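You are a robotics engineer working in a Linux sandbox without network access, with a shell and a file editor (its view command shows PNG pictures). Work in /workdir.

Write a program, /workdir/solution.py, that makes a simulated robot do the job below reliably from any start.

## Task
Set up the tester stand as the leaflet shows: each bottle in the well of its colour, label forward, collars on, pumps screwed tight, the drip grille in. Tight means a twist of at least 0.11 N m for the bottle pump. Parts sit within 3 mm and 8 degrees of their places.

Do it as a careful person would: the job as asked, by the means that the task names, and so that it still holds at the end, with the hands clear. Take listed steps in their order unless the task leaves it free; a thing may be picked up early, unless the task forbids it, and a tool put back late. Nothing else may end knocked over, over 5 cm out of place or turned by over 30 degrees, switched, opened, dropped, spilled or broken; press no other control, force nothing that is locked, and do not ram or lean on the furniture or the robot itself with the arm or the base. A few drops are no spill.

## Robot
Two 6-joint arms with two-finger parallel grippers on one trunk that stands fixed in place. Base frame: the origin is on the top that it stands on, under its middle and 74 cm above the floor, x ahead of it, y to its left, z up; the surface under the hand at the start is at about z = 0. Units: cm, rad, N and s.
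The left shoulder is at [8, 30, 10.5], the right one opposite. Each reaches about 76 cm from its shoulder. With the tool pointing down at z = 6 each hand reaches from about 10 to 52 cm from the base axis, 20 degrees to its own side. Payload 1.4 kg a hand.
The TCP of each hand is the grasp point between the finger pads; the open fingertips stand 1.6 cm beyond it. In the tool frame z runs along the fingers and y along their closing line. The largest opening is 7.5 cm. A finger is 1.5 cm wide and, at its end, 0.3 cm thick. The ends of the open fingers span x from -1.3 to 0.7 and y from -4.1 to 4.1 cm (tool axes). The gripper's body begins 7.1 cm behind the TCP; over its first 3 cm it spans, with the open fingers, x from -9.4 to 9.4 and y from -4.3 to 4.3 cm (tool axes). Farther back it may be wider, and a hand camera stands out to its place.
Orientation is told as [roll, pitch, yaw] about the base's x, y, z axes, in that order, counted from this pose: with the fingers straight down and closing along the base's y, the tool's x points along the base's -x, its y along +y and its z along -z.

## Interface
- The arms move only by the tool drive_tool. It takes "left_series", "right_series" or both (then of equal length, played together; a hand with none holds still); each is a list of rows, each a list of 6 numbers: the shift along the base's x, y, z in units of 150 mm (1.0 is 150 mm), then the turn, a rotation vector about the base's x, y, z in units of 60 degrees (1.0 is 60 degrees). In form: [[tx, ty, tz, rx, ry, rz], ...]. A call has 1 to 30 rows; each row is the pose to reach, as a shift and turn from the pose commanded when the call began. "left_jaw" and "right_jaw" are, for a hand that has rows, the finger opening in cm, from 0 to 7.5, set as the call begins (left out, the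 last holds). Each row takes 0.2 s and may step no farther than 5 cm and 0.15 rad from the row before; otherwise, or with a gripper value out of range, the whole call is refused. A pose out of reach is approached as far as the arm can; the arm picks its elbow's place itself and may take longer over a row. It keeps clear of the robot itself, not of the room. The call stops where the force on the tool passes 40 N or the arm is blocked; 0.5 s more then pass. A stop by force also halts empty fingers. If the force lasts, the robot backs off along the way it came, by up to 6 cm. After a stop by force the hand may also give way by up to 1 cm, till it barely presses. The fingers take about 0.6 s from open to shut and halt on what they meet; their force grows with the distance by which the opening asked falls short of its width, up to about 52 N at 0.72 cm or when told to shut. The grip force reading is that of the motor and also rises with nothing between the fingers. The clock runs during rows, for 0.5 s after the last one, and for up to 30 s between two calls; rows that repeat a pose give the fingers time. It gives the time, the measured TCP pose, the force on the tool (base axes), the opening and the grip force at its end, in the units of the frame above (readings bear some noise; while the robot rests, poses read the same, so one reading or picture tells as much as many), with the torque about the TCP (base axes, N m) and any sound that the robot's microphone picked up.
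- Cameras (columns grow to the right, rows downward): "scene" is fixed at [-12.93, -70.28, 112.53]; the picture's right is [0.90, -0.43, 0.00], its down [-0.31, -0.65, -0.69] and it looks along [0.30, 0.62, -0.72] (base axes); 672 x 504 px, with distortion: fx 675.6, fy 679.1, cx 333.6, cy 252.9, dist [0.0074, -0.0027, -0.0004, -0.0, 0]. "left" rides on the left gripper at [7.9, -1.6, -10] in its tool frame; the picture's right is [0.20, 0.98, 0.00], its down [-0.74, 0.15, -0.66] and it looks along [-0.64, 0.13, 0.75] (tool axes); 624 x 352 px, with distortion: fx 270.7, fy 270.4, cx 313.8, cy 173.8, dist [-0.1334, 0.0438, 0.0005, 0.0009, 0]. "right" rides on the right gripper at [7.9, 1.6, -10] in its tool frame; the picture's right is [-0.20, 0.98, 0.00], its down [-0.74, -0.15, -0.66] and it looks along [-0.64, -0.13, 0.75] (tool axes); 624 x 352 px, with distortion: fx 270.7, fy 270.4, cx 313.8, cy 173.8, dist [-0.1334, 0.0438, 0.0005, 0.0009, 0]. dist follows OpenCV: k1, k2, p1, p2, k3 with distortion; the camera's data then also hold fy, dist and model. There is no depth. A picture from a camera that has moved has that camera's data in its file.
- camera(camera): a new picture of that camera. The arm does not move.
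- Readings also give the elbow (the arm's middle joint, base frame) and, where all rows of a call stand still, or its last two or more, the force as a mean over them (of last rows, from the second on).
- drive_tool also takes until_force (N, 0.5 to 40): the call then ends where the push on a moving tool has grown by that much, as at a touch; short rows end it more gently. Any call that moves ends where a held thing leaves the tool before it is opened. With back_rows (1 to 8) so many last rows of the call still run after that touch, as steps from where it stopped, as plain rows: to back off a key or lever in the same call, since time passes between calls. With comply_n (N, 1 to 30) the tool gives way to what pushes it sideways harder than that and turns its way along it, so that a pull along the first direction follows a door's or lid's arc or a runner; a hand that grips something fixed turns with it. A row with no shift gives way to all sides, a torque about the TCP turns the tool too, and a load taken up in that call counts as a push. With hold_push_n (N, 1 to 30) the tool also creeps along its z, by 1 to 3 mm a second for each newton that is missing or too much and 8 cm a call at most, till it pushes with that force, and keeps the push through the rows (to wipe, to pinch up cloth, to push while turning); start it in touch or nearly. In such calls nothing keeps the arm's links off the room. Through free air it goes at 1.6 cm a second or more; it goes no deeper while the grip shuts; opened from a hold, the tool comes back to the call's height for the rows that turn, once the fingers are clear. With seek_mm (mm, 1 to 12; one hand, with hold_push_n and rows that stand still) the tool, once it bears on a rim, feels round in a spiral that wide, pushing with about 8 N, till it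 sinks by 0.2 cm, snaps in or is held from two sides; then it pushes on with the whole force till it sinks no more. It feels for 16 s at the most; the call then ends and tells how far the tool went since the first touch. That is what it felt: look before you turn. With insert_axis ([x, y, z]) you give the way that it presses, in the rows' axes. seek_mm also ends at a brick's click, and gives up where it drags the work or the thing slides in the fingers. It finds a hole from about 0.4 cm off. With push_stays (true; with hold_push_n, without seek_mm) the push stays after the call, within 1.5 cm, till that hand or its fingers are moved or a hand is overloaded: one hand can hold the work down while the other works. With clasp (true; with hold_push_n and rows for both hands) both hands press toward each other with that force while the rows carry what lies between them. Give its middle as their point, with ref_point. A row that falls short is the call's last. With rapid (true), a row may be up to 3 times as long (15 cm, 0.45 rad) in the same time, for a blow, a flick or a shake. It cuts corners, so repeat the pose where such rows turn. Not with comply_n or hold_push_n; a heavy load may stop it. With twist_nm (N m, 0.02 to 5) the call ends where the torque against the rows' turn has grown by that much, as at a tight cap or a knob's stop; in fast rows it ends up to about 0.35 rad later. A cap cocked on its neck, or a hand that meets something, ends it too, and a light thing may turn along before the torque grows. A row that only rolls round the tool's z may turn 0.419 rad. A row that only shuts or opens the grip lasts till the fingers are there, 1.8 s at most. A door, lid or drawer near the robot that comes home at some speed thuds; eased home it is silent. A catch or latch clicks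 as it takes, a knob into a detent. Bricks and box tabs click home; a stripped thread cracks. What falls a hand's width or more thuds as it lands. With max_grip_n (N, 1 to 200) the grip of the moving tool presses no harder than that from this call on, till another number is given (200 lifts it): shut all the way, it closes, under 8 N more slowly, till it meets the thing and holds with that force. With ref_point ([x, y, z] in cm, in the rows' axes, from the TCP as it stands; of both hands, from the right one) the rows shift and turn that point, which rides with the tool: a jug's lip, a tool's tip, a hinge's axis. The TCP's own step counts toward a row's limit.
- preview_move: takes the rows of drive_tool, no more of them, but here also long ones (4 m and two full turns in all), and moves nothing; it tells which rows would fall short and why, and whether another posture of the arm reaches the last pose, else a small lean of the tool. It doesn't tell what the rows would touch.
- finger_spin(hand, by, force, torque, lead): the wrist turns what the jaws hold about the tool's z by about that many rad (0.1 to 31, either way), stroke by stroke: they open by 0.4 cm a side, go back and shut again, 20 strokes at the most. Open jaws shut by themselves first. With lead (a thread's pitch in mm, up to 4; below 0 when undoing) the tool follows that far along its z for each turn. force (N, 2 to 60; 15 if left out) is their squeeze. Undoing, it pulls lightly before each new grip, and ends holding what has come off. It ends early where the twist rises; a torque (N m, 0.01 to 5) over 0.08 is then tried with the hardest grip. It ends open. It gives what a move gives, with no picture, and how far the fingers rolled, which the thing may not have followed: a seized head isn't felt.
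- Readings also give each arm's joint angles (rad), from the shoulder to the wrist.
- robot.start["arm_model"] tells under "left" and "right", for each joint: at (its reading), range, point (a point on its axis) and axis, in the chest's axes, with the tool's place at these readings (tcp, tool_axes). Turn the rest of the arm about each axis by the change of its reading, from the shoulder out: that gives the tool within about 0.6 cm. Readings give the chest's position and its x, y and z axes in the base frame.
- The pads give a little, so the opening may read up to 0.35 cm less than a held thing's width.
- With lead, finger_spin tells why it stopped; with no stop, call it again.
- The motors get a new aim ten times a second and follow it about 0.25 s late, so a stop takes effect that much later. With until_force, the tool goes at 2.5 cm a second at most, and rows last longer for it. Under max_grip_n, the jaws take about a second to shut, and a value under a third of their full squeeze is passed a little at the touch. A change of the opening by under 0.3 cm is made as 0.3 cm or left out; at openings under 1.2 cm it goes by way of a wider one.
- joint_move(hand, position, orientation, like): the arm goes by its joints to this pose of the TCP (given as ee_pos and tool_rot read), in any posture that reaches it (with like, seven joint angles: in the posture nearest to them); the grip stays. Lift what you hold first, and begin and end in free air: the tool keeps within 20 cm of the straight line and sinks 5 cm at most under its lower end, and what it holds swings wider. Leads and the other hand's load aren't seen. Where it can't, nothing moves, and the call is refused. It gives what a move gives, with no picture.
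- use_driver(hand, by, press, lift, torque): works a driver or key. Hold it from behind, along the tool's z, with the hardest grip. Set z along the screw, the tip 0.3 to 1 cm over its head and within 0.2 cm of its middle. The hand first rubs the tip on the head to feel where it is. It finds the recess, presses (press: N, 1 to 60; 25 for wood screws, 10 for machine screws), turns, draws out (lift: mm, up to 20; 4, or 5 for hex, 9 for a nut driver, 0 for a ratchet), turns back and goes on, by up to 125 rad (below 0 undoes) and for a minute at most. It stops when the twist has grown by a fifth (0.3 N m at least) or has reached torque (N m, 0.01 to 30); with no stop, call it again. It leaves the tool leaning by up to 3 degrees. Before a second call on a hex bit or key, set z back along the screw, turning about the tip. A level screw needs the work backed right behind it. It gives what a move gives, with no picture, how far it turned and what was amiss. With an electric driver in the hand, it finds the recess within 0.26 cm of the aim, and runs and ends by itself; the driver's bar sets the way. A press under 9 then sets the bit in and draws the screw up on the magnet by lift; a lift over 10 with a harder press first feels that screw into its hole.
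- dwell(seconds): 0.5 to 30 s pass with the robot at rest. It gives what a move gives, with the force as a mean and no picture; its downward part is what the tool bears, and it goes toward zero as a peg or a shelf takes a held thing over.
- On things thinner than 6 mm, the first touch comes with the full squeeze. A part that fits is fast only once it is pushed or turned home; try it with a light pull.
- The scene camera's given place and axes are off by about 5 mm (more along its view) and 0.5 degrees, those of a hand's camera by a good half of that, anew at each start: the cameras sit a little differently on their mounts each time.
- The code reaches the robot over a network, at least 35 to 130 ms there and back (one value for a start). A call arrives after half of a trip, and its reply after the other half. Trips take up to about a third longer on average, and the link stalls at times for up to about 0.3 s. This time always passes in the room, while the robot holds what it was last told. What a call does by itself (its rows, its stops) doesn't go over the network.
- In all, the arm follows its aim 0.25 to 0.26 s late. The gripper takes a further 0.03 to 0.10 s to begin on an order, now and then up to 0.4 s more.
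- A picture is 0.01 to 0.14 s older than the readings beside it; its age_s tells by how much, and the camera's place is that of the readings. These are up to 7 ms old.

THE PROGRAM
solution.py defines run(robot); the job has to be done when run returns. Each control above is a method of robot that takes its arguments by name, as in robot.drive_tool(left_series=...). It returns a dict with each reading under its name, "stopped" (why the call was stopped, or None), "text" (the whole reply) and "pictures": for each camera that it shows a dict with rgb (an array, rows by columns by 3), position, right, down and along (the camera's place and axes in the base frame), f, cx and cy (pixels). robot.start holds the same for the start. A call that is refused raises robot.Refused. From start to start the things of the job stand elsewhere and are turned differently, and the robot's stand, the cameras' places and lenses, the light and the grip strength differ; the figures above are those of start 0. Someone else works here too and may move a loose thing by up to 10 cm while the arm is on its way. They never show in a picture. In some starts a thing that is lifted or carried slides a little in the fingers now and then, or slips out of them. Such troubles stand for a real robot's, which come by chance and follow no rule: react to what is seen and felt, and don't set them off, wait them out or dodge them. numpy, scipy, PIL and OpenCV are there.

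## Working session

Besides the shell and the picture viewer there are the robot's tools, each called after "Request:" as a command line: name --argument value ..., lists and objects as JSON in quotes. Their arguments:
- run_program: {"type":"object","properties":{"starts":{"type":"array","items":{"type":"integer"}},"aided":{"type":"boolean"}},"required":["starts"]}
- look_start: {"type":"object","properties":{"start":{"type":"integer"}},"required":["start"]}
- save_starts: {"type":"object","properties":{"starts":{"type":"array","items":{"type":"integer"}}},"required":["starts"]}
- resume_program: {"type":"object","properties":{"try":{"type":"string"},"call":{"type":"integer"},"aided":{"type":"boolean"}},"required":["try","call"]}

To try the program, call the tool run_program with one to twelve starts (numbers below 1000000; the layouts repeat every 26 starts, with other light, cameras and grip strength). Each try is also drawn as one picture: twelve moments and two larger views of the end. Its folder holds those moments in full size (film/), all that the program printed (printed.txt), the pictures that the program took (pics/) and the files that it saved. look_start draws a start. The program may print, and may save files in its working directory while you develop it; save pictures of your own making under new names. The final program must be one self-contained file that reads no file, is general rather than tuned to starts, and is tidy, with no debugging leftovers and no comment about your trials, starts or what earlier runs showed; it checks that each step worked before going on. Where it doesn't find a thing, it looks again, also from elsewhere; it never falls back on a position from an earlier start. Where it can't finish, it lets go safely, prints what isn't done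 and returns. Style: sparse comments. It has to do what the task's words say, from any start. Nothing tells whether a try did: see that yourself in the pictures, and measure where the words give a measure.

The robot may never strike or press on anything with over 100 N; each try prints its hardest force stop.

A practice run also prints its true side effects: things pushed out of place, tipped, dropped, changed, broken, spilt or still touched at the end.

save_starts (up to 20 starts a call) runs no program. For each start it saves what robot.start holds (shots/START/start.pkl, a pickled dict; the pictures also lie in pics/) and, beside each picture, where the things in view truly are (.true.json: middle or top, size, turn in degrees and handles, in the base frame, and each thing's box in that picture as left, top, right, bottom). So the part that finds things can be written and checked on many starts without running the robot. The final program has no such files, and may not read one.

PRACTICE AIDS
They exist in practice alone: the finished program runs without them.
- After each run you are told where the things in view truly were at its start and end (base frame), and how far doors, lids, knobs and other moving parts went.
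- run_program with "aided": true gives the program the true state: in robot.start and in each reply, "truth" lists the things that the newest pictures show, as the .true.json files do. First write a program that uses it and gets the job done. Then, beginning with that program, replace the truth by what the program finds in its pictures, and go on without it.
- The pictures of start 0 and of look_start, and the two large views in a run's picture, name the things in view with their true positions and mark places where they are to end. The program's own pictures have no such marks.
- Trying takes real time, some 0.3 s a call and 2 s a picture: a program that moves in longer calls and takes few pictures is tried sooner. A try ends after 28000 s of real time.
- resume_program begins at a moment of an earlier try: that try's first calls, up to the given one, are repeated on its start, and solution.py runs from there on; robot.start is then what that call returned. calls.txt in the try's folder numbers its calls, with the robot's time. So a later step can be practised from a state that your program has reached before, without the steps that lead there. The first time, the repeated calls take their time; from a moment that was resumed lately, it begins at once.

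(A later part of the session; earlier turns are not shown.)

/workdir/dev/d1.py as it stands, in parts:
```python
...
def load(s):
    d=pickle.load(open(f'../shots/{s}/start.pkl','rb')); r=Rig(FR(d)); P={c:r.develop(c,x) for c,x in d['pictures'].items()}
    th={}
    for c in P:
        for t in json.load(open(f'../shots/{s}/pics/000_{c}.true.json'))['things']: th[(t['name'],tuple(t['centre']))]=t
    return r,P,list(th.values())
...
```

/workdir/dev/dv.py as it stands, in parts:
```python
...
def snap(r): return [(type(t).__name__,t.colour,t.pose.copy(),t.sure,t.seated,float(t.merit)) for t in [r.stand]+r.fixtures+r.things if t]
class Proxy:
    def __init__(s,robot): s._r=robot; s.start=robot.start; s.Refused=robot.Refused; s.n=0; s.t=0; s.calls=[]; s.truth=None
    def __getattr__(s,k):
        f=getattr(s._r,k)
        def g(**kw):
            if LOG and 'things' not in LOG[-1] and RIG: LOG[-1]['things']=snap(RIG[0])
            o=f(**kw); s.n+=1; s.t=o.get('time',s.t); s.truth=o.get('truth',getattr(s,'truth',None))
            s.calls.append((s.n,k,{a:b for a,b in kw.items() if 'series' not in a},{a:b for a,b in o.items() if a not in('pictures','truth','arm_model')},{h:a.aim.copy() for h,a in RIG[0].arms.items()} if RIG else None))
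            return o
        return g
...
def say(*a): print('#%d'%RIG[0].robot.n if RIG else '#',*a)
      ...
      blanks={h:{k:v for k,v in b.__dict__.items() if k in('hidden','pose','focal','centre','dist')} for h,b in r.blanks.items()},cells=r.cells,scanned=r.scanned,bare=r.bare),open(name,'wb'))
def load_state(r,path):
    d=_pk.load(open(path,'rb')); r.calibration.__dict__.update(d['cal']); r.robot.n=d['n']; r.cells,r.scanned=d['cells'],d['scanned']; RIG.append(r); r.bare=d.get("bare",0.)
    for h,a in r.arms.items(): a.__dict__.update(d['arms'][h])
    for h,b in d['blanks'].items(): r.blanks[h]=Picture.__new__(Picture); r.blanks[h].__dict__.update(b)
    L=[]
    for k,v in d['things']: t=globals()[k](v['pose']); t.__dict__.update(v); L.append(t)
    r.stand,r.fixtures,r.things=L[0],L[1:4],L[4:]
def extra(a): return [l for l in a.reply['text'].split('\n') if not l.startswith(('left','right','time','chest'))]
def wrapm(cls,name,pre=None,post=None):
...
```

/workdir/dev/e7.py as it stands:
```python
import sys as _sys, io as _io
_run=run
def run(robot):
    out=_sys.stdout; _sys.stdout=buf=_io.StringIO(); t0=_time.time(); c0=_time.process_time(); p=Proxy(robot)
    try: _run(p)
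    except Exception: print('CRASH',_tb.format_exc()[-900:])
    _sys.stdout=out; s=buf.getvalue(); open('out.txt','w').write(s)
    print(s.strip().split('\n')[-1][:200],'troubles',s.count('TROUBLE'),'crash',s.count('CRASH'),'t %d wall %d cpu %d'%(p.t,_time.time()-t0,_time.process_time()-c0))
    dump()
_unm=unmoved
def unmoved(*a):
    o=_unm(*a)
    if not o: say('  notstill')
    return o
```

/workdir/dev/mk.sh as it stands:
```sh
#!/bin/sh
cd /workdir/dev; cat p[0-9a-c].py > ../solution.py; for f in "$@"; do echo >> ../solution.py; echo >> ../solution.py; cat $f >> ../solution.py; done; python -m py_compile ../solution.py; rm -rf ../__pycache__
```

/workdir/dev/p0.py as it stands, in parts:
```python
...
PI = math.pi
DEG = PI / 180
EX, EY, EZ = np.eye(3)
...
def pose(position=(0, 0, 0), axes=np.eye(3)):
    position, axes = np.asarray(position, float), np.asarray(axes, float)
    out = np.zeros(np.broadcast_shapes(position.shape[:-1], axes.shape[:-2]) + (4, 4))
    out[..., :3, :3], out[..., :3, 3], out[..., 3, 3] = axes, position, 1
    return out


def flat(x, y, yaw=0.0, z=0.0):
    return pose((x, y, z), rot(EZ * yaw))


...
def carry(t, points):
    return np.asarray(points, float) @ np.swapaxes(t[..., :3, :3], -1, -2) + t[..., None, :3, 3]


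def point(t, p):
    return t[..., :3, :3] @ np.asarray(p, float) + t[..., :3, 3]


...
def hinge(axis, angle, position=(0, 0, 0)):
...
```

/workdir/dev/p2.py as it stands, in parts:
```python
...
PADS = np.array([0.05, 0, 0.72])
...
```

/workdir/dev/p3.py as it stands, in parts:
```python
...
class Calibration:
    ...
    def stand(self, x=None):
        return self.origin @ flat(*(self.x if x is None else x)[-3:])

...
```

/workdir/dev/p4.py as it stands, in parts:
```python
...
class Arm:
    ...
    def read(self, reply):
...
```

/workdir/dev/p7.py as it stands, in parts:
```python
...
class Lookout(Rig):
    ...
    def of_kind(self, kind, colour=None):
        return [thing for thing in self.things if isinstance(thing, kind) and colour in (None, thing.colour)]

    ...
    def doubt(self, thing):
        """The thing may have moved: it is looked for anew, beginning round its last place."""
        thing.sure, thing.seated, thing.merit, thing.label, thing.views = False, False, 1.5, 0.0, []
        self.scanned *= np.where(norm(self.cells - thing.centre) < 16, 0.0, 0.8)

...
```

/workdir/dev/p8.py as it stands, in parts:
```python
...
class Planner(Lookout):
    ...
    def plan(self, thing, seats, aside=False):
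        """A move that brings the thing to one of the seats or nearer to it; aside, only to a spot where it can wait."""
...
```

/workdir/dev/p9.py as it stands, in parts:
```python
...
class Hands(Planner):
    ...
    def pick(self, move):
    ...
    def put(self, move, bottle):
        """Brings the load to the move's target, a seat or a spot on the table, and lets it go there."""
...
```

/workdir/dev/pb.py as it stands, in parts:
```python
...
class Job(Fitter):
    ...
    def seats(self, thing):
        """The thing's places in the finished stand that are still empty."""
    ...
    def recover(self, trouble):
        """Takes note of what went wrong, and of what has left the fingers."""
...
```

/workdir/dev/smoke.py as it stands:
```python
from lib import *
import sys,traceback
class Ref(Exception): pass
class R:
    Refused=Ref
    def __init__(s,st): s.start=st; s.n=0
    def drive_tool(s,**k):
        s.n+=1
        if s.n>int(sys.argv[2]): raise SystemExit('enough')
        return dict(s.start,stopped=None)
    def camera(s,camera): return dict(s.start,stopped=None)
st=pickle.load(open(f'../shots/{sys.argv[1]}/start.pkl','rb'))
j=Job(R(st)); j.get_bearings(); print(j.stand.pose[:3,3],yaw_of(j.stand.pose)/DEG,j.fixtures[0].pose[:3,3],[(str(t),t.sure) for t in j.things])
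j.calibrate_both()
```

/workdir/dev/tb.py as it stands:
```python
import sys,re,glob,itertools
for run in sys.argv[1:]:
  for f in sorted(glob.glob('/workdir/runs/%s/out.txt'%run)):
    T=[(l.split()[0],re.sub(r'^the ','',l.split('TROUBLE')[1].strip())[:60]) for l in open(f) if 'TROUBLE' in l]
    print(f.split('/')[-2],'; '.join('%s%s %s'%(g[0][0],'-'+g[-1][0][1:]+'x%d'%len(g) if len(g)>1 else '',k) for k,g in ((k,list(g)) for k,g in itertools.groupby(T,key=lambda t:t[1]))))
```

```bash
cd /workdir/dev; python tb.py '043_*' | cut -c1-230; grep -c notstill ../runs/043_*/out.txt | cut -d/ -f3,4 | tr '\n' ' '; echo; grep -h "bottle has slid" -B2 ../runs/043_*/out.txt | grep "load" | cut -c1-100 | head -30
```

```text
043_start2012 #103 green bottle is not seen where it was; #182 orange bottle lies otherwise than it seemed; #388 pump can't be taken as planned; #483 no pump can be taken; #493 left arm finds no free way; #506 pump is not seen whe
043_start25 #281 no collar can be taken; #354-464x2 right arm can't reach so far; #464 there is no place for the pump as it is held; #465 right arm was stopped in row 7 (right hand): the arm was blo; #559 no pump can be taken; #56
043_start3002 #81 grille is not in its seat; #231 collar is not seen where it was; #315 no collar can be taken; #320 collar can't be taken as planned; #320 no collar can be taken; #602 left hand doesn't get to the pump
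043_start3007 #629 no pump can be taken
043_start3010 #202 left arm was stopped in row 9 (left hand): the held thing le; #213 collar can't be taken as planned; #246-256x2 left hand doesn't get to the collar; #551 pump has slid in the fingers; #638 no pump can be taken
043_start3011 #337 pump lies otherwise than it seemed
043_start3012 #281 collar can't be taken as planned; #324 collar is not in its seat; #405-1973x40 no collar can be taken
043_start3013 #68 grille is not seen where it was; #631 no pump can be taken
043_start3029 #138 orange bottle is not in its seat; #485 right arm finds no free way; #672 pump can't be taken as planned; #696 pump is not seen where it was; #730 no pump can be taken; #742 pump has slid in the fingers; #913 pum
043_start3032 #21-21x4 no free place to look from
043_start51 #315-318x2 pump is not seen where it was; #478 pump has slid in the fingers; #564 no pump can be taken; #585 pump lies otherwise than it seemed
043_start77 #287 collar can't be taken as planned; #463 no pump can be taken; #468 pump can't be taken as planned; #582 left arm finds no free way
043_start2012/out.txt:2 043_start25/out.txt:0 043_start3002/out.txt:0 043_start3007/out.txt:1 043_start3010/out.txt:0 043_start3011/out.txt:1 043_start3012/out.txt:0 043_start3013/out.txt:1 043_start3029/out.txt:2 043_start3032/out.txt:0 043_start51/out.txt:0 043_start77/out.txt:0 
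```

```bash
cd /workdir/dev; grep -v "^the\|hover\|^no " ../runs/043_start2012/out.txt | sed -n 1,110p | cut -c1-120
```

```text
#75 work 172.7 []
#75 PICK grille left cost 5.7 lean 8 open 6.0 FINAL [17. 39. -0.] t 173
#84   held w 3.52 q 0.90 (-0.07 -0.03 0.04|-0.2 0.1 -0.4)
#84 PUT grille left cost 0.9 lean 8 open 5.9 FINAL t 185
#98   sink -0.3 True (-0.12 -0.06 -0.03|-0.2 -0.0 -0.0) [-0.8, -1.1, 6.6]
#101   SEAT grille True (-0.06 -0.01 0.05|-0.6 0.0 -0.1)
#101 PICK green bottle left cost 3.5 lean 27 open 7.0 FINAL [30. 35. -1.] t 207
#103   doubt green bottle [30. 35. -1.]
#103 TROUBLE the green bottle is not seen where it was 
#109 PICK blue bottle left cost 3.7 lean 27 open 7.0 FINAL [50. 31. -1.] t 226
#118   held w 4.56 q 0.86 (0.06 -0.04 0.21|-0.2 0.1 0.6)
#118 PUT blue bottle left cost 0.2 lean 27 open 7.0 FINAL t 238
#126   sink 0.2 True (-0.00 0.18 0.06|0.1 0.1 0.2) [-0.3, 0.2, 0.0]
#127   sink -0.3 True (0.16 0.20 -0.11|0.3 -0.1 0.1) [1.5, -0.8, 0.4]
#130   SEAT blue bottle True (0.19 0.16 -0.10|-0.0 -0.7 -1.6)
#130 PICK pink bottle left cost 7.2 lean 27 open 7.0 spot [ 12. -16.] [43.  1. -1.] t 251
#143   held w 4.56 q 0.72 (-0.17 -0.07 -0.14|0.3 -0.6 0.1)
#143 PUT pink bottle left cost 4.0 lean 28 open 7.0 spot [  7. -14.] t 267
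#145   notstill
#145   load True q 0.76 (-0.00 -0.25 -0.48|-4.2 -0.2 -0.3)
#149   sink -0.7 True (0.06 -0.51 -0.11|-1.2 0.2 0.3) [-0.6, 1.1, 5.4]
#153 PICK pink bottle right cost 3.6 lean 27 open 7.0 FINAL [16.  0. -0.] t 281
#164   held w 4.56 q 0.89 (0.32 0.06 -0.06|0.0 -0.2 0.3)
#164 PUT pink bottle right cost 0.3 lean 27 open 7.0 FINAL t 300
#175   sink 0.2 True (-0.03 0.04 0.18|0.4 -0.1 0.1) [-0.3, 0.7, -0.3]
#176   sink -0.3 True (0.05 0.13 -0.07|0.5 0.0 -0.1) [-1.1, 0.5, 3.5]
#179   SEAT pink bottle True (-0.04 0.02 -0.07|-0.0 0.3 1.6)
#179 PICK orange bottle left cost 7.3 lean 36 open 7.0 spot [-44. -13.] [51. 53. -0.] t 319
#182 TROUBLE the orange bottle lies otherwise than it seemed 
#182 PICK green bottle left cost 12.9 lean 80 open 4.6 spot [-11.  16.] [29. 32.  2.] t 326
#195   held w 2.08 q 0.98 (0.10 -0.09 0.02|-1.1 0.1 0.2)
#195 PUT green bottle left cost 4.3 lean 80 open 4.5 spot [-32.  15.] t 343
#197   notstill
#200   sink -0.7 True (0.26 0.15 -0.15|0.5 -1.0 -0.3) [0.0, -0.1, 0.5]
#204 PICK green bottle left cost 3.9 lean 27 open 7.0 FINAL [44. 41. -0.] t 356
#213   held w 4.56 q 0.90 (-0.01 -0.05 0.01|0.1 -0.2 0.2)
#213 PUT green bottle left cost 0.3 lean 27 open 7.0 FINAL t 369
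#221   sink 0.2 True (-0.15 0.06 0.35|0.1 -0.1 0.1) [-0.3, -1.2, -0.5]
#222   sink -0.3 True (-0.07 0.02 -0.14|0.2 0.1 0.2) [-0.5, 1.2, 3.8]
#225   SEAT green bottle True (0.01 0.07 -0.06|-0.1 -0.5 -1.8)
#225 PICK orange bottle left cost 12.3 lean 63 open 7.0 spot [-32.   9.] [51. 52.  0.] t 383
#235   held w 4.56 q 0.72 (-0.21 -0.02 -0.00|-0.2 0.3 0.5)
#235 PUT orange bottle left cost 4.3 lean 63 open 7.0 spot [-41.  10.] t 397
#240   sink -0.7 True (-0.21 -0.13 -0.39|-0.3 0.1 -0.2) [-0.9, -0.5, 1.4]
#244 PICK orange bottle left cost 6.1 lean 27 open 6.0 FINAL [39. 49. -0.] t 408
#253   held w 3.56 q 0.94 (0.06 -0.07 0.00|-0.0 -0.0 -0.2)
#253 PUT orange bottle left cost 0.3 lean 27 open 6.0 FINAL t 420
#259   sink 0.2 True (0.12 0.01 0.13|-0.0 -0.3 -0.4) [0.9, -1.3, -1.2]
#260   sink -0.3 True (0.10 0.02 -0.15|0.0 -0.2 -0.1) [0.4, 0.8, 3.2]
#263   SEAT orange bottle True (0.18 0.14 -0.22|-0.2 0.5 0.1)
#263 PICK collar left cost 4.5 lean 10 open 5.9 FINAL [30. 47. -0.] t 435
#271   held w 3.36 q 0.92 (-0.08 -0.02 0.13|-0.1 0.0 -0.4)
#271 PUT collar left cost 0.6 lean 10 open 5.8 FINAL t 447
#286   sink 1.6 True (0.02 0.04 1.70|0.1 0.1 0.1) [2.3, -0.8, 0.2]
#287   sink 0.2 True (-0.01 -0.03 0.27|0.1 0.1 0.0) [1.3, -1.0, 1.2]
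#290   SEAT collar True (-0.08 0.04 0.12|0.9 4.7 1.8)
#290 PICK collar left cost 4.5 lean 20 open 5.9 FINAL [14. 11. -0.] t 467
#298   held w 3.44 q 0.92 (-0.05 -0.01 -0.02|0.0 0.5 0.3)
#298 PUT collar left cost 0.4 lean 20 open 5.8 FINAL t 477
#308   sink 1.6 True (-0.12 0.01 1.59|0.0 0.1 -0.1) [2.2, -2.6, 1.3]
#309   sink 0.2 True (-0.00 0.01 0.44|-0.1 -0.2 -0.6) [1.3, -1.7, 0.8]
#312   SEAT collar True (0.11 0.12 0.14|3.1 0.1 0.2)
#312 PICK collar right cost 4.7 lean 20 open 5.9 FINAL [ 41. -12.  -0.] t 492
#324   held w 3.48 q 0.94 (0.01 0.04 0.06|-0.0 0.7 0.0)
#324 PUT collar right cost 0.4 lean 19 open 5.9 FINAL t 510
#346   sink 1.6 True (0.24 0.13 1.61|0.2 -0.6 0.2) [2.7, 0.3, 0.8]
#347   sink 0.2 True (0.10 -0.09 0.30|-0.2 -0.3 -0.1) [-1.3, 1.1, 0.7]
#350   SEAT collar True (-0.04 0.04 0.02|0.7 0.0 -0.6)
#350 PICK collar left cost 5.2 lean 20 open 5.9 FINAL [44. -6. -0.] t 537
#353   doubt pump [ 33. -14.   1.]
#363   held w 3.44 q 0.94 (-0.03 -0.02 0.11|-0.0 0.2 -0.2)
#363 PUT collar left cost 0.5 lean 20 open 5.8 FINAL t 558
#372   sink 1.6 True (-0.03 -0.02 1.52|-0.2 -0.1 -0.1) [2.0, -0.5, 1.7]
#373   sink 0.2 True (-0.04 0.00 0.09|-0.0 0.2 -0.0) [0.5, 1.3, 0.6]
#376   SEAT collar True (-0.10 0.16 0.13|0.9 2.7 -0.6)
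#384 PICK pump right cost 11.8 lean 78 open 4.1 spot [ 18. -21.] [ 33. -13.   1.] t 586
#388 TROUBLE the pump can't be taken as planned 
#388 PICK pump right cost 15.9 lean 82 open 4.1 FINAL [ 32. -13.   2.] t 599
#397   held w 2.96 q 0.82 (-0.00 0.05 0.02|-0.1 0.5 -0.0)
#397 PUT pump right cost 0.2 lean 82 open 5.4 FINAL t 616
#404   sink 4.8 True (0.09 0.12 5.00|-0.2 -0.4 0.1) [-0.4, -0.6, 0.1]
#412   sink -0.2 True (0.16 -0.13 0.15|-0.3 -0.4 -0.0) [-1.6, -0.3, 2.4]
#415   SEAT pump True (0.06 -0.24 0.07|-3.5 -1.0 -5.1)
#425   turn r -713 0.15 False wound 133 seen 56 TRUE [32.1, 3.5, 9.8] yaw 58.0 tilt 0
#432   turn r -580 0.15 False wound 272 seen -82 TRUE [30.8, 3.8, 9.7] yaw -81.0 tilt 0
#439   turn r -441 0.15 False wound 319 seen -129 TRUE [31.0, 4.4, 9.7] yaw -131.0 tilt 0
#446   turn r -394 0.15 False wound 467 seen 82 TRUE [32.2, 3.8, 9.5] yaw 80.0 tilt 0
#453   turn r -245 0.15 False wound 529 seen 21 TRUE [31.7, 3.2, 9.5] yaw 20.0 tilt 0
#460   turn r -184 0.15 False wound 676 seen -127 TRUE [30.9, 4.3, 9.4] yaw -129.0 tilt 0
#467   turn r -37 0.15 False wound 713 seen -164 TRUE [31.3, 4.6, 9.3] yaw -165.0 tilt 0
#474   turn r -52 0.25 True wound 720 seen -171 TRUE [31.4, 4.6, 9.3] yaw -172.0 tilt 0
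#482   turn r -52 0.25 True wound 722 seen -172 TRUE [31.4, 4.6, 9.3] yaw -173.0 tilt 0
#483 TROUBLE no pump can be taken 
#483 PICK pump left cost 16.2 lean 41 open 2.1 spot [-42.  -3.] [23. -9.  2.] t 765
#493   held w 0.36 q 0.95 (0.09 -0.00 -0.03|-0.1 -0.6 0.3)
#493 PUT pump left cost 3.9 lean 41 open 2.8 spot [-42.   7.] t 812
#493 TROUBLE the left arm finds no free way 
#494 PUT pump left cost 4.0 lean 41 open 2.8 spot [-41.  12.] t 816
#500   sink -0.7 True (0.38 -0.14 0.17|-0.4 -0.4 -0.1) [-0.2, -1.4, 0.9]
#504   doubt pump [41. 49.  3.]
#504   doubt pump [41. 49.  3.]
#504 PICK pump left cost 8.9 lean 46 open 5.4 spot [-39.  -3.] [42. 54. -1.] t 833
#506   doubt pump [42. 54. -1.]
#506 TROUBLE the pump is not seen where it was 
#513 PICK pump left cost 4.7 lean 82 open 5.4 FINAL [41. 49.  1.] t 864
#521   held w 2.96 q 0.79 (0.17 -0.03 0.11|0.3 0.7 -0.4)
#521 PUT pump left cost 0.3 lean 81 open 5.4 FINAL t 884
#528   sink 4.8 True (-0.01 -0.17 4.95|-0.0 0.0 0.0) [-0.3, 0.1, 1.5]
#540   sink -0.2 True (-0.00 0.01 0.03|-0.2 0.3 -0.1) [-1.1, 1.0, 2.3]
#543   SEAT pump True (0.08 -0.12 0.02|-4.0 0.1 0.2)
```

```bash
cd /workdir/dev; grep -v "^the\|hover\|^no \|  turn" ../runs/043_start2012/out.txt | sed -n '102,175p' | cut -c1-110; grep -v "^the\|hover\|^no \|  turn" ../runs/043_start25/out.txt | grep -n "#35[0-9]\|#46[0-9]\|#47[0-9]\|#45[0-9]" | cut -c1-130; grep "#13[0-9]\|#14[0-9]\|#12[0-9]" ../runs/043_start3029/out.txt | cut -c1-120
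```

```text
#604 PICK pump left cost 16.8 lean 37 open 2.1 spot [-42.  13.] [ 15. -22.   2.] t 1023
#605   cleared left 2.1
#613   held w 0.32 q 0.89 (-0.10 -0.02 0.07|-0.3 -2.0 0.4)
#613 PUT pump left cost 4.7 lean 35 open 2.7 spot [-43.   6.] t 1046
#613 TROUBLE the left arm finds no free way 
#614 PUT pump left cost 4.6 lean 35 open 2.7 spot [-26.  19.] t 1050
#614 TROUBLE the left arm finds no free way 
#615 PUT pump left cost 4.5 lean 35 open 2.7 spot [-28.  17.] t 1053
#621   sink -0.7 True (0.17 -0.07 0.13|-0.6 -0.4 -0.4) [-1.3, -0.8, 2.5]
#625   doubt pump [46. 36.  3.]
#625   doubt pump [46. 36.  3.]
#625 PICK pump left cost 10.7 lean 82 open 5.4 FINAL [45. 35.  2.] t 1071
#635   held w 2.96 q 0.76 (0.03 -0.02 0.07|-0.4 0.7 0.2)
#635 PUT pump left cost 0.5 lean 81 open 5.4 FINAL t 1089
#642   sink 4.8 True (0.03 -0.02 4.91|-0.0 -0.1 0.1) [-0.2, 0.0, 1.2]
#649   sink -0.2 True (0.05 -0.04 -0.02|-0.3 0.5 0.7) [-1.6, 0.5, 2.5]
#652   SEAT pump True (0.07 -0.15 0.04|-3.6 -0.2 -1.6)
#697 PICK pump right cost 16.7 lean -52 open 2.1 spot [38. 15.] [ 36. -23.   2.] t 1205
#700 TROUBLE the pump is not seen where it was 
#700 PICK pump left cost 19.6 lean -20 open 2.1 spot [-34.  -3.] [ 36. -23.   2.] t 1217
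#713   load False q 0.80 (0.00 0.00 0.00|0.0 0.0 0.0)
#713   held w 0.36 q 0.80 (0.21 0.38 0.08|27.8 0.1 -11.4)
#713 TROUBLE there is no place for the pump as it is held 
#713   doubt pump [ 35. -17.   2.]
#721 TROUBLE no pump can be taken 
#721 PICK pump right cost 17.0 lean -87 open 2.1 spot [28. 13.] [ 34. -22.   1.] t 1259
#723 TROUBLE the pump is not seen where it was 
#723 PICK pump left cost 19.6 lean -85 open 2.1 spot [-37.   2.] [ 34. -22.   1.] t 1274
#734 TROUBLE the left hand doesn't get to the pump 
#734 PICK pump right cost 24.4 lean -84 open 2.1 spot [39. 13.] [ 34. -22.   1.] t 1297
#747   load True q 0.84 (-0.21 0.73 -0.01|5.8 1.1 7.7)
#747   held w 0.32 q 0.84 (0.04 0.10 0.90|-7.5 5.5 -0.7)
#747 PUT pump right cost 4.3 lean -89 open 2.7 spot [31. 13.] t 1322
#748 TROUBLE the right arm was stopped in row 14 (right hand): the held thing left the tool; the commanded pos
#748   doubt pump [ 49. -18.   2.]
#772 TROUBLE no pump can be taken 
#772 PICK pump right cost 24.2 lean 78 open 4.1 spot [ 12. -16.] [ 38. -19.   3.] t 1385
#775   doubt pump [ 38. -19.   3.]
#775 TROUBLE the pump is not seen where it was 
#810   SEAT pump None (0.00 0.00 0.00|0.0 0.0 0.0)
#812   SEAT pump None (0.00 0.00 0.00|0.0 0.0 0.0)
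#814   SEAT pump None (0.00 0.00 0.00|0.0 0.0 0.0)
#814   doubt pump [32. 20. 11.]
#814 TROUBLE no pump can be taken 
#850   SEAT pump None (0.00 0.00 0.00|0.0 0.0 0.0)
#852   SEAT pump None (0.00 0.00 0.00|0.0 0.0 0.0)
#854   SEAT pump None (0.00 0.00 0.00|0.0 0.0 0.0)
#854   doubt pump [32. 20. 11.]
#854 TROUBLE no pump can be taken 
#893   SEAT pump None (0.00 0.00 0.00|0.0 0.0 0.0)
#895   SEAT pump None (0.00 0.00 0.00|0.0 0.0 0.0)
#897   SEAT pump None (0.00 0.00 0.00|0.0 0.0 0.0)
#897   doubt pump [32. 20. 11.]
#897 TROUBLE no pump can be taken 
#926 TROUBLE no pump can be taken 
#926 TROUBLE no pump can be taken 
#926 PICK pump right cost 23.5 lean 6 open 2.0 spot [40. 12.] [ 35. -20.   1.] t 1770
#934   doubt pump [ 35. -20.   1.]
#934 TROUBLE the fingers closed to 0.0 cm on the pump 
#953 TROUBLE no pump can be taken 
#953 PICK pump right cost 16.8 lean -78 open 5.4 spot [41. 12.] [ 39. -20.   1.] t 1829
#956   doubt pump [ 39. -20.   1.]
#956 TROUBLE the pump is not seen where it was 
#962 PICK pump right cost 7.4 lean 82 open 5.4 FINAL [ 35. -21.   1.] t 1849
#964 TROUBLE the pump is not seen where it was 
#964 PICK pump right cost 13.0 lean 82 open 5.4 FINAL [ 35. -21.   1.] t 1852
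#976   load True q 0.57 (0.73 0.12 0.19|-5.2 -4.1 156.8)
#976 TROUBLE the pump has slid in the fingers 
#976 PUT pump right cost 0.7 lean 86 open 5.4 FINAL t 1866
#986   sink 4.8 True (0.01 -0.25 4.66|-0.4 -0.1 -0.0) [-0.9, 0.4, 0.9]
#992   sink -0.2 True (0.14 0.22 0.08|0.6 -0.2 -0.3) [-0.9, -0.8, 2.5]
#995   SEAT pump True (0.13 0.04 0.10|1.9 -3.3 0.8)
#1045   SEAT grille True (0.01 0.07 -0.00|0.3 -0.1 -0.1)
#1045 work 1996.9 []
83:#350   load False q 0.80 (0.00 0.00 0.00|0.0 0.0 0.0)
84:#354 TROUBLE the right arm can't reach so far 
85:#354 PUT pump right cost 1.7 lean 72 open 5.4 FINAL t 530
86:#356   load False q 0.80 (0.00 0.00 0.00|0.0 0.0 0.0)
87:#358   load False q 0.80 (0.00 0.00 0.00|0.0 0.0 0.0)
100:#455   sink -0.2 False (0.10 0.07 1.36|-1.0 0.8 -0.2) [-5.6, 1.1, 7.1]
101:#463   sink -0.2 False (0.22 -0.06 1.24|-1.0 -1.3 -0.3) [-9.8, 0.1, 9.6]
102:#464 TROUBLE the right arm can't reach so far 
103:#464 TROUBLE there is no place for the pump as it is held 
104:#464 PUT pump right cost 8.3 lean 72 open 5.4 spot [16. 15.] t 634
105:#465 TROUBLE the right arm was stopped in row 7 (right hand): the arm was blocked; the commanded pose is now the measured o 
106:#466 PUT pump right cost 18.4 lean 72 open 5.4 spot [ 12. -21.] t 640
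107:#471   sink -0.7 True (0.12 -0.40 0.07|0.3 -0.2 -0.6) [0.0, 0.3, 1.9]
108:#475 PICK pump left cost 11.8 lean 73 open 5.4 FINAL [13. 11.  2.] t 654
#124   held w 3.59 q 0.73 (-0.17 0.05 0.04|0.1 -1.1 -0.1)
#124 PUT orange bottle right cost 0.6 lean 37 open 6.0 FINAL t 244
#130   hover (-0.10 0.02 0.07|0.4 -0.4 -0.1) S err (0.02 0.08 -0.02|-0.1 -0.1 0.1)
#132   sink 0.2 True (0.14 0.11 0.31|0.1 -0.6 -0.1) [-0.7, 0.6, -0.4]
#133   sink -0.3 True (0.25 0.04 0.13|0.1 -0.6 0.0) [1.0, 2.6, 2.5]
#136   SEAT orange bottle False (0.44 -0.11 -0.16|0.3 3.3 -1.9)
#138   SEAT orange bottle False (-0.02 -0.06 -0.43|0.4 2.1 -0.6)
#138 TROUBLE the orange bottle is not in its seat 
#138 PICK blue bottle left cost 5.3 lean 18 open 6.0 FINAL [15. 19.  1.] t 263
#144   doubt collar [41.  8. -0.]
#149   held w 3.59 q 0.80 (0.08 -0.03 0.08|0.1 0.6 0.0)
#149 PUT blue bottle left cost 0.7 lean 17 open 6.0 FINAL t 284
```

```bash
cd /workdir/dev; cat > t3.py <<'EOF'
_work=Job.work
def _w(job):
    if not getattr(job,'edged',0):
        job.edged=1
        for c in job.of_kind(Collar):
            if not c.sure: continue
            R=pose(1.8*EZ)@hinge(1,PI/2)@pose(-.5*EZ)@hinge(2,np.arange(24)*PI/12)
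            c.rests=lambda:R
            try:
                m=job.plan(c,job.seats(c),aside=True)
                if not m or m.cost>45: del c.rests; continue
                job.pick(m)
                job.put(m,None); del c.rests; job.doubt(c); c.pose=flat(*c.pose[:2,3])
                say('EDGED',[(x['centre'],x['tilt']) for x in job.robot.truth if 'collar' in x['name'] and x['tilt']>5])
            except Trouble as e:
                c.__dict__.pop('rests',0); job.recover(e)
            break
    _work(job)
Job.work=_w
EOF
./mk.sh dv.py e7.py t3.py && timeout 500 python smoke.py 39 22 | tail -2 | cut -c1-200; cat > /tmp/a3.py <<'EOF'
from v import *
class R:
    Refused=Exception
    def __init__(s,st): s.start=st; s.n=0
exec(open('dv.py').read().split('class Proxy')[0]); src=open('dv.py').read(); exec(src[src.index('def load_state'):src.index('def extra')])
j=Job(R(pickle.load(open('../shots/22/start.pkl','rb')))); load_state(j,'../runs/043_start3012/s0.pkl')
c=j.of_kind(Collar)[0]
import time
for x,y,yaw in [(38.8,-41.8,35),(20,-20,0),(22,-10,90),(50,-35,130),(10,-50,60),(45,0,10)]:
    c.pose=hinge(2,yaw*DEG,(x,y,1.8))@hinge(1,PI/2,-.5*EX)@flat(0,0,1.0); t=time.time()
    m=j.plan(c,j.seats(c),aside=True)
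    print(m and (m.arm.hand,round(m.cost,1),(c.pose@m.grip)[:3,2].round(2),point(c.pose@m.grip,PADS).round(1),(j.stand.pose@m.target)[:3,2].round(2),carry(j.stand.pose@m.target,c.skin)[:,2].min().round(2),(j.stand.pose@m.target@m.grip)[:3,2].round(2)),round(time.time()-t,1))
EOF
PYTHONPATH=.:$PYTHONPATH python /tmp/a3.py
```

```text
[ 43.607 -16.566   0.   ] -46.932988172651186 [63.964  5.624  0.406] [('blue bottle', np.False_), ('pink bottle', np.False_), ('collar', np.False_), ('collar', np.False_), ('collar', np.False_), ('pum
('right', np.float64(16.5), array([ 0.14,  0.1 , -0.98]), array([ 38.7, -41.8,   2.2]), array([-0.61,  0.09, -0.78]), np.float64(0.01), array([ 0.66, -0.1 , -0.75])) 1.7
('right', np.float64(7.8), array([-0.17,  0.  , -0.98]), array([ 20.1, -20. ,   2.1]), array([ 0.62, -0.06,  0.78]), np.float64(0.01), array([ 0.66, -0.07, -0.75])) 0.6
('left', np.float64(7.4), array([-0.  , -0.17, -0.98]), array([22. , -9.9,  2.2]), array([ 0.05, -0.62,  0.78]), np.float64(0.01), array([ 0.05, -0.66, -0.75])) 0.7
None 1.0
('right', np.float64(7.3), array([-0.09, -0.15, -0.98]), array([ 10. , -49.9,   2.2]), array([0.62, 0.02, 0.78]), np.float64(0.01), array([ 0.66,  0.03, -0.75])) 0.6
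None 1.0enough
```

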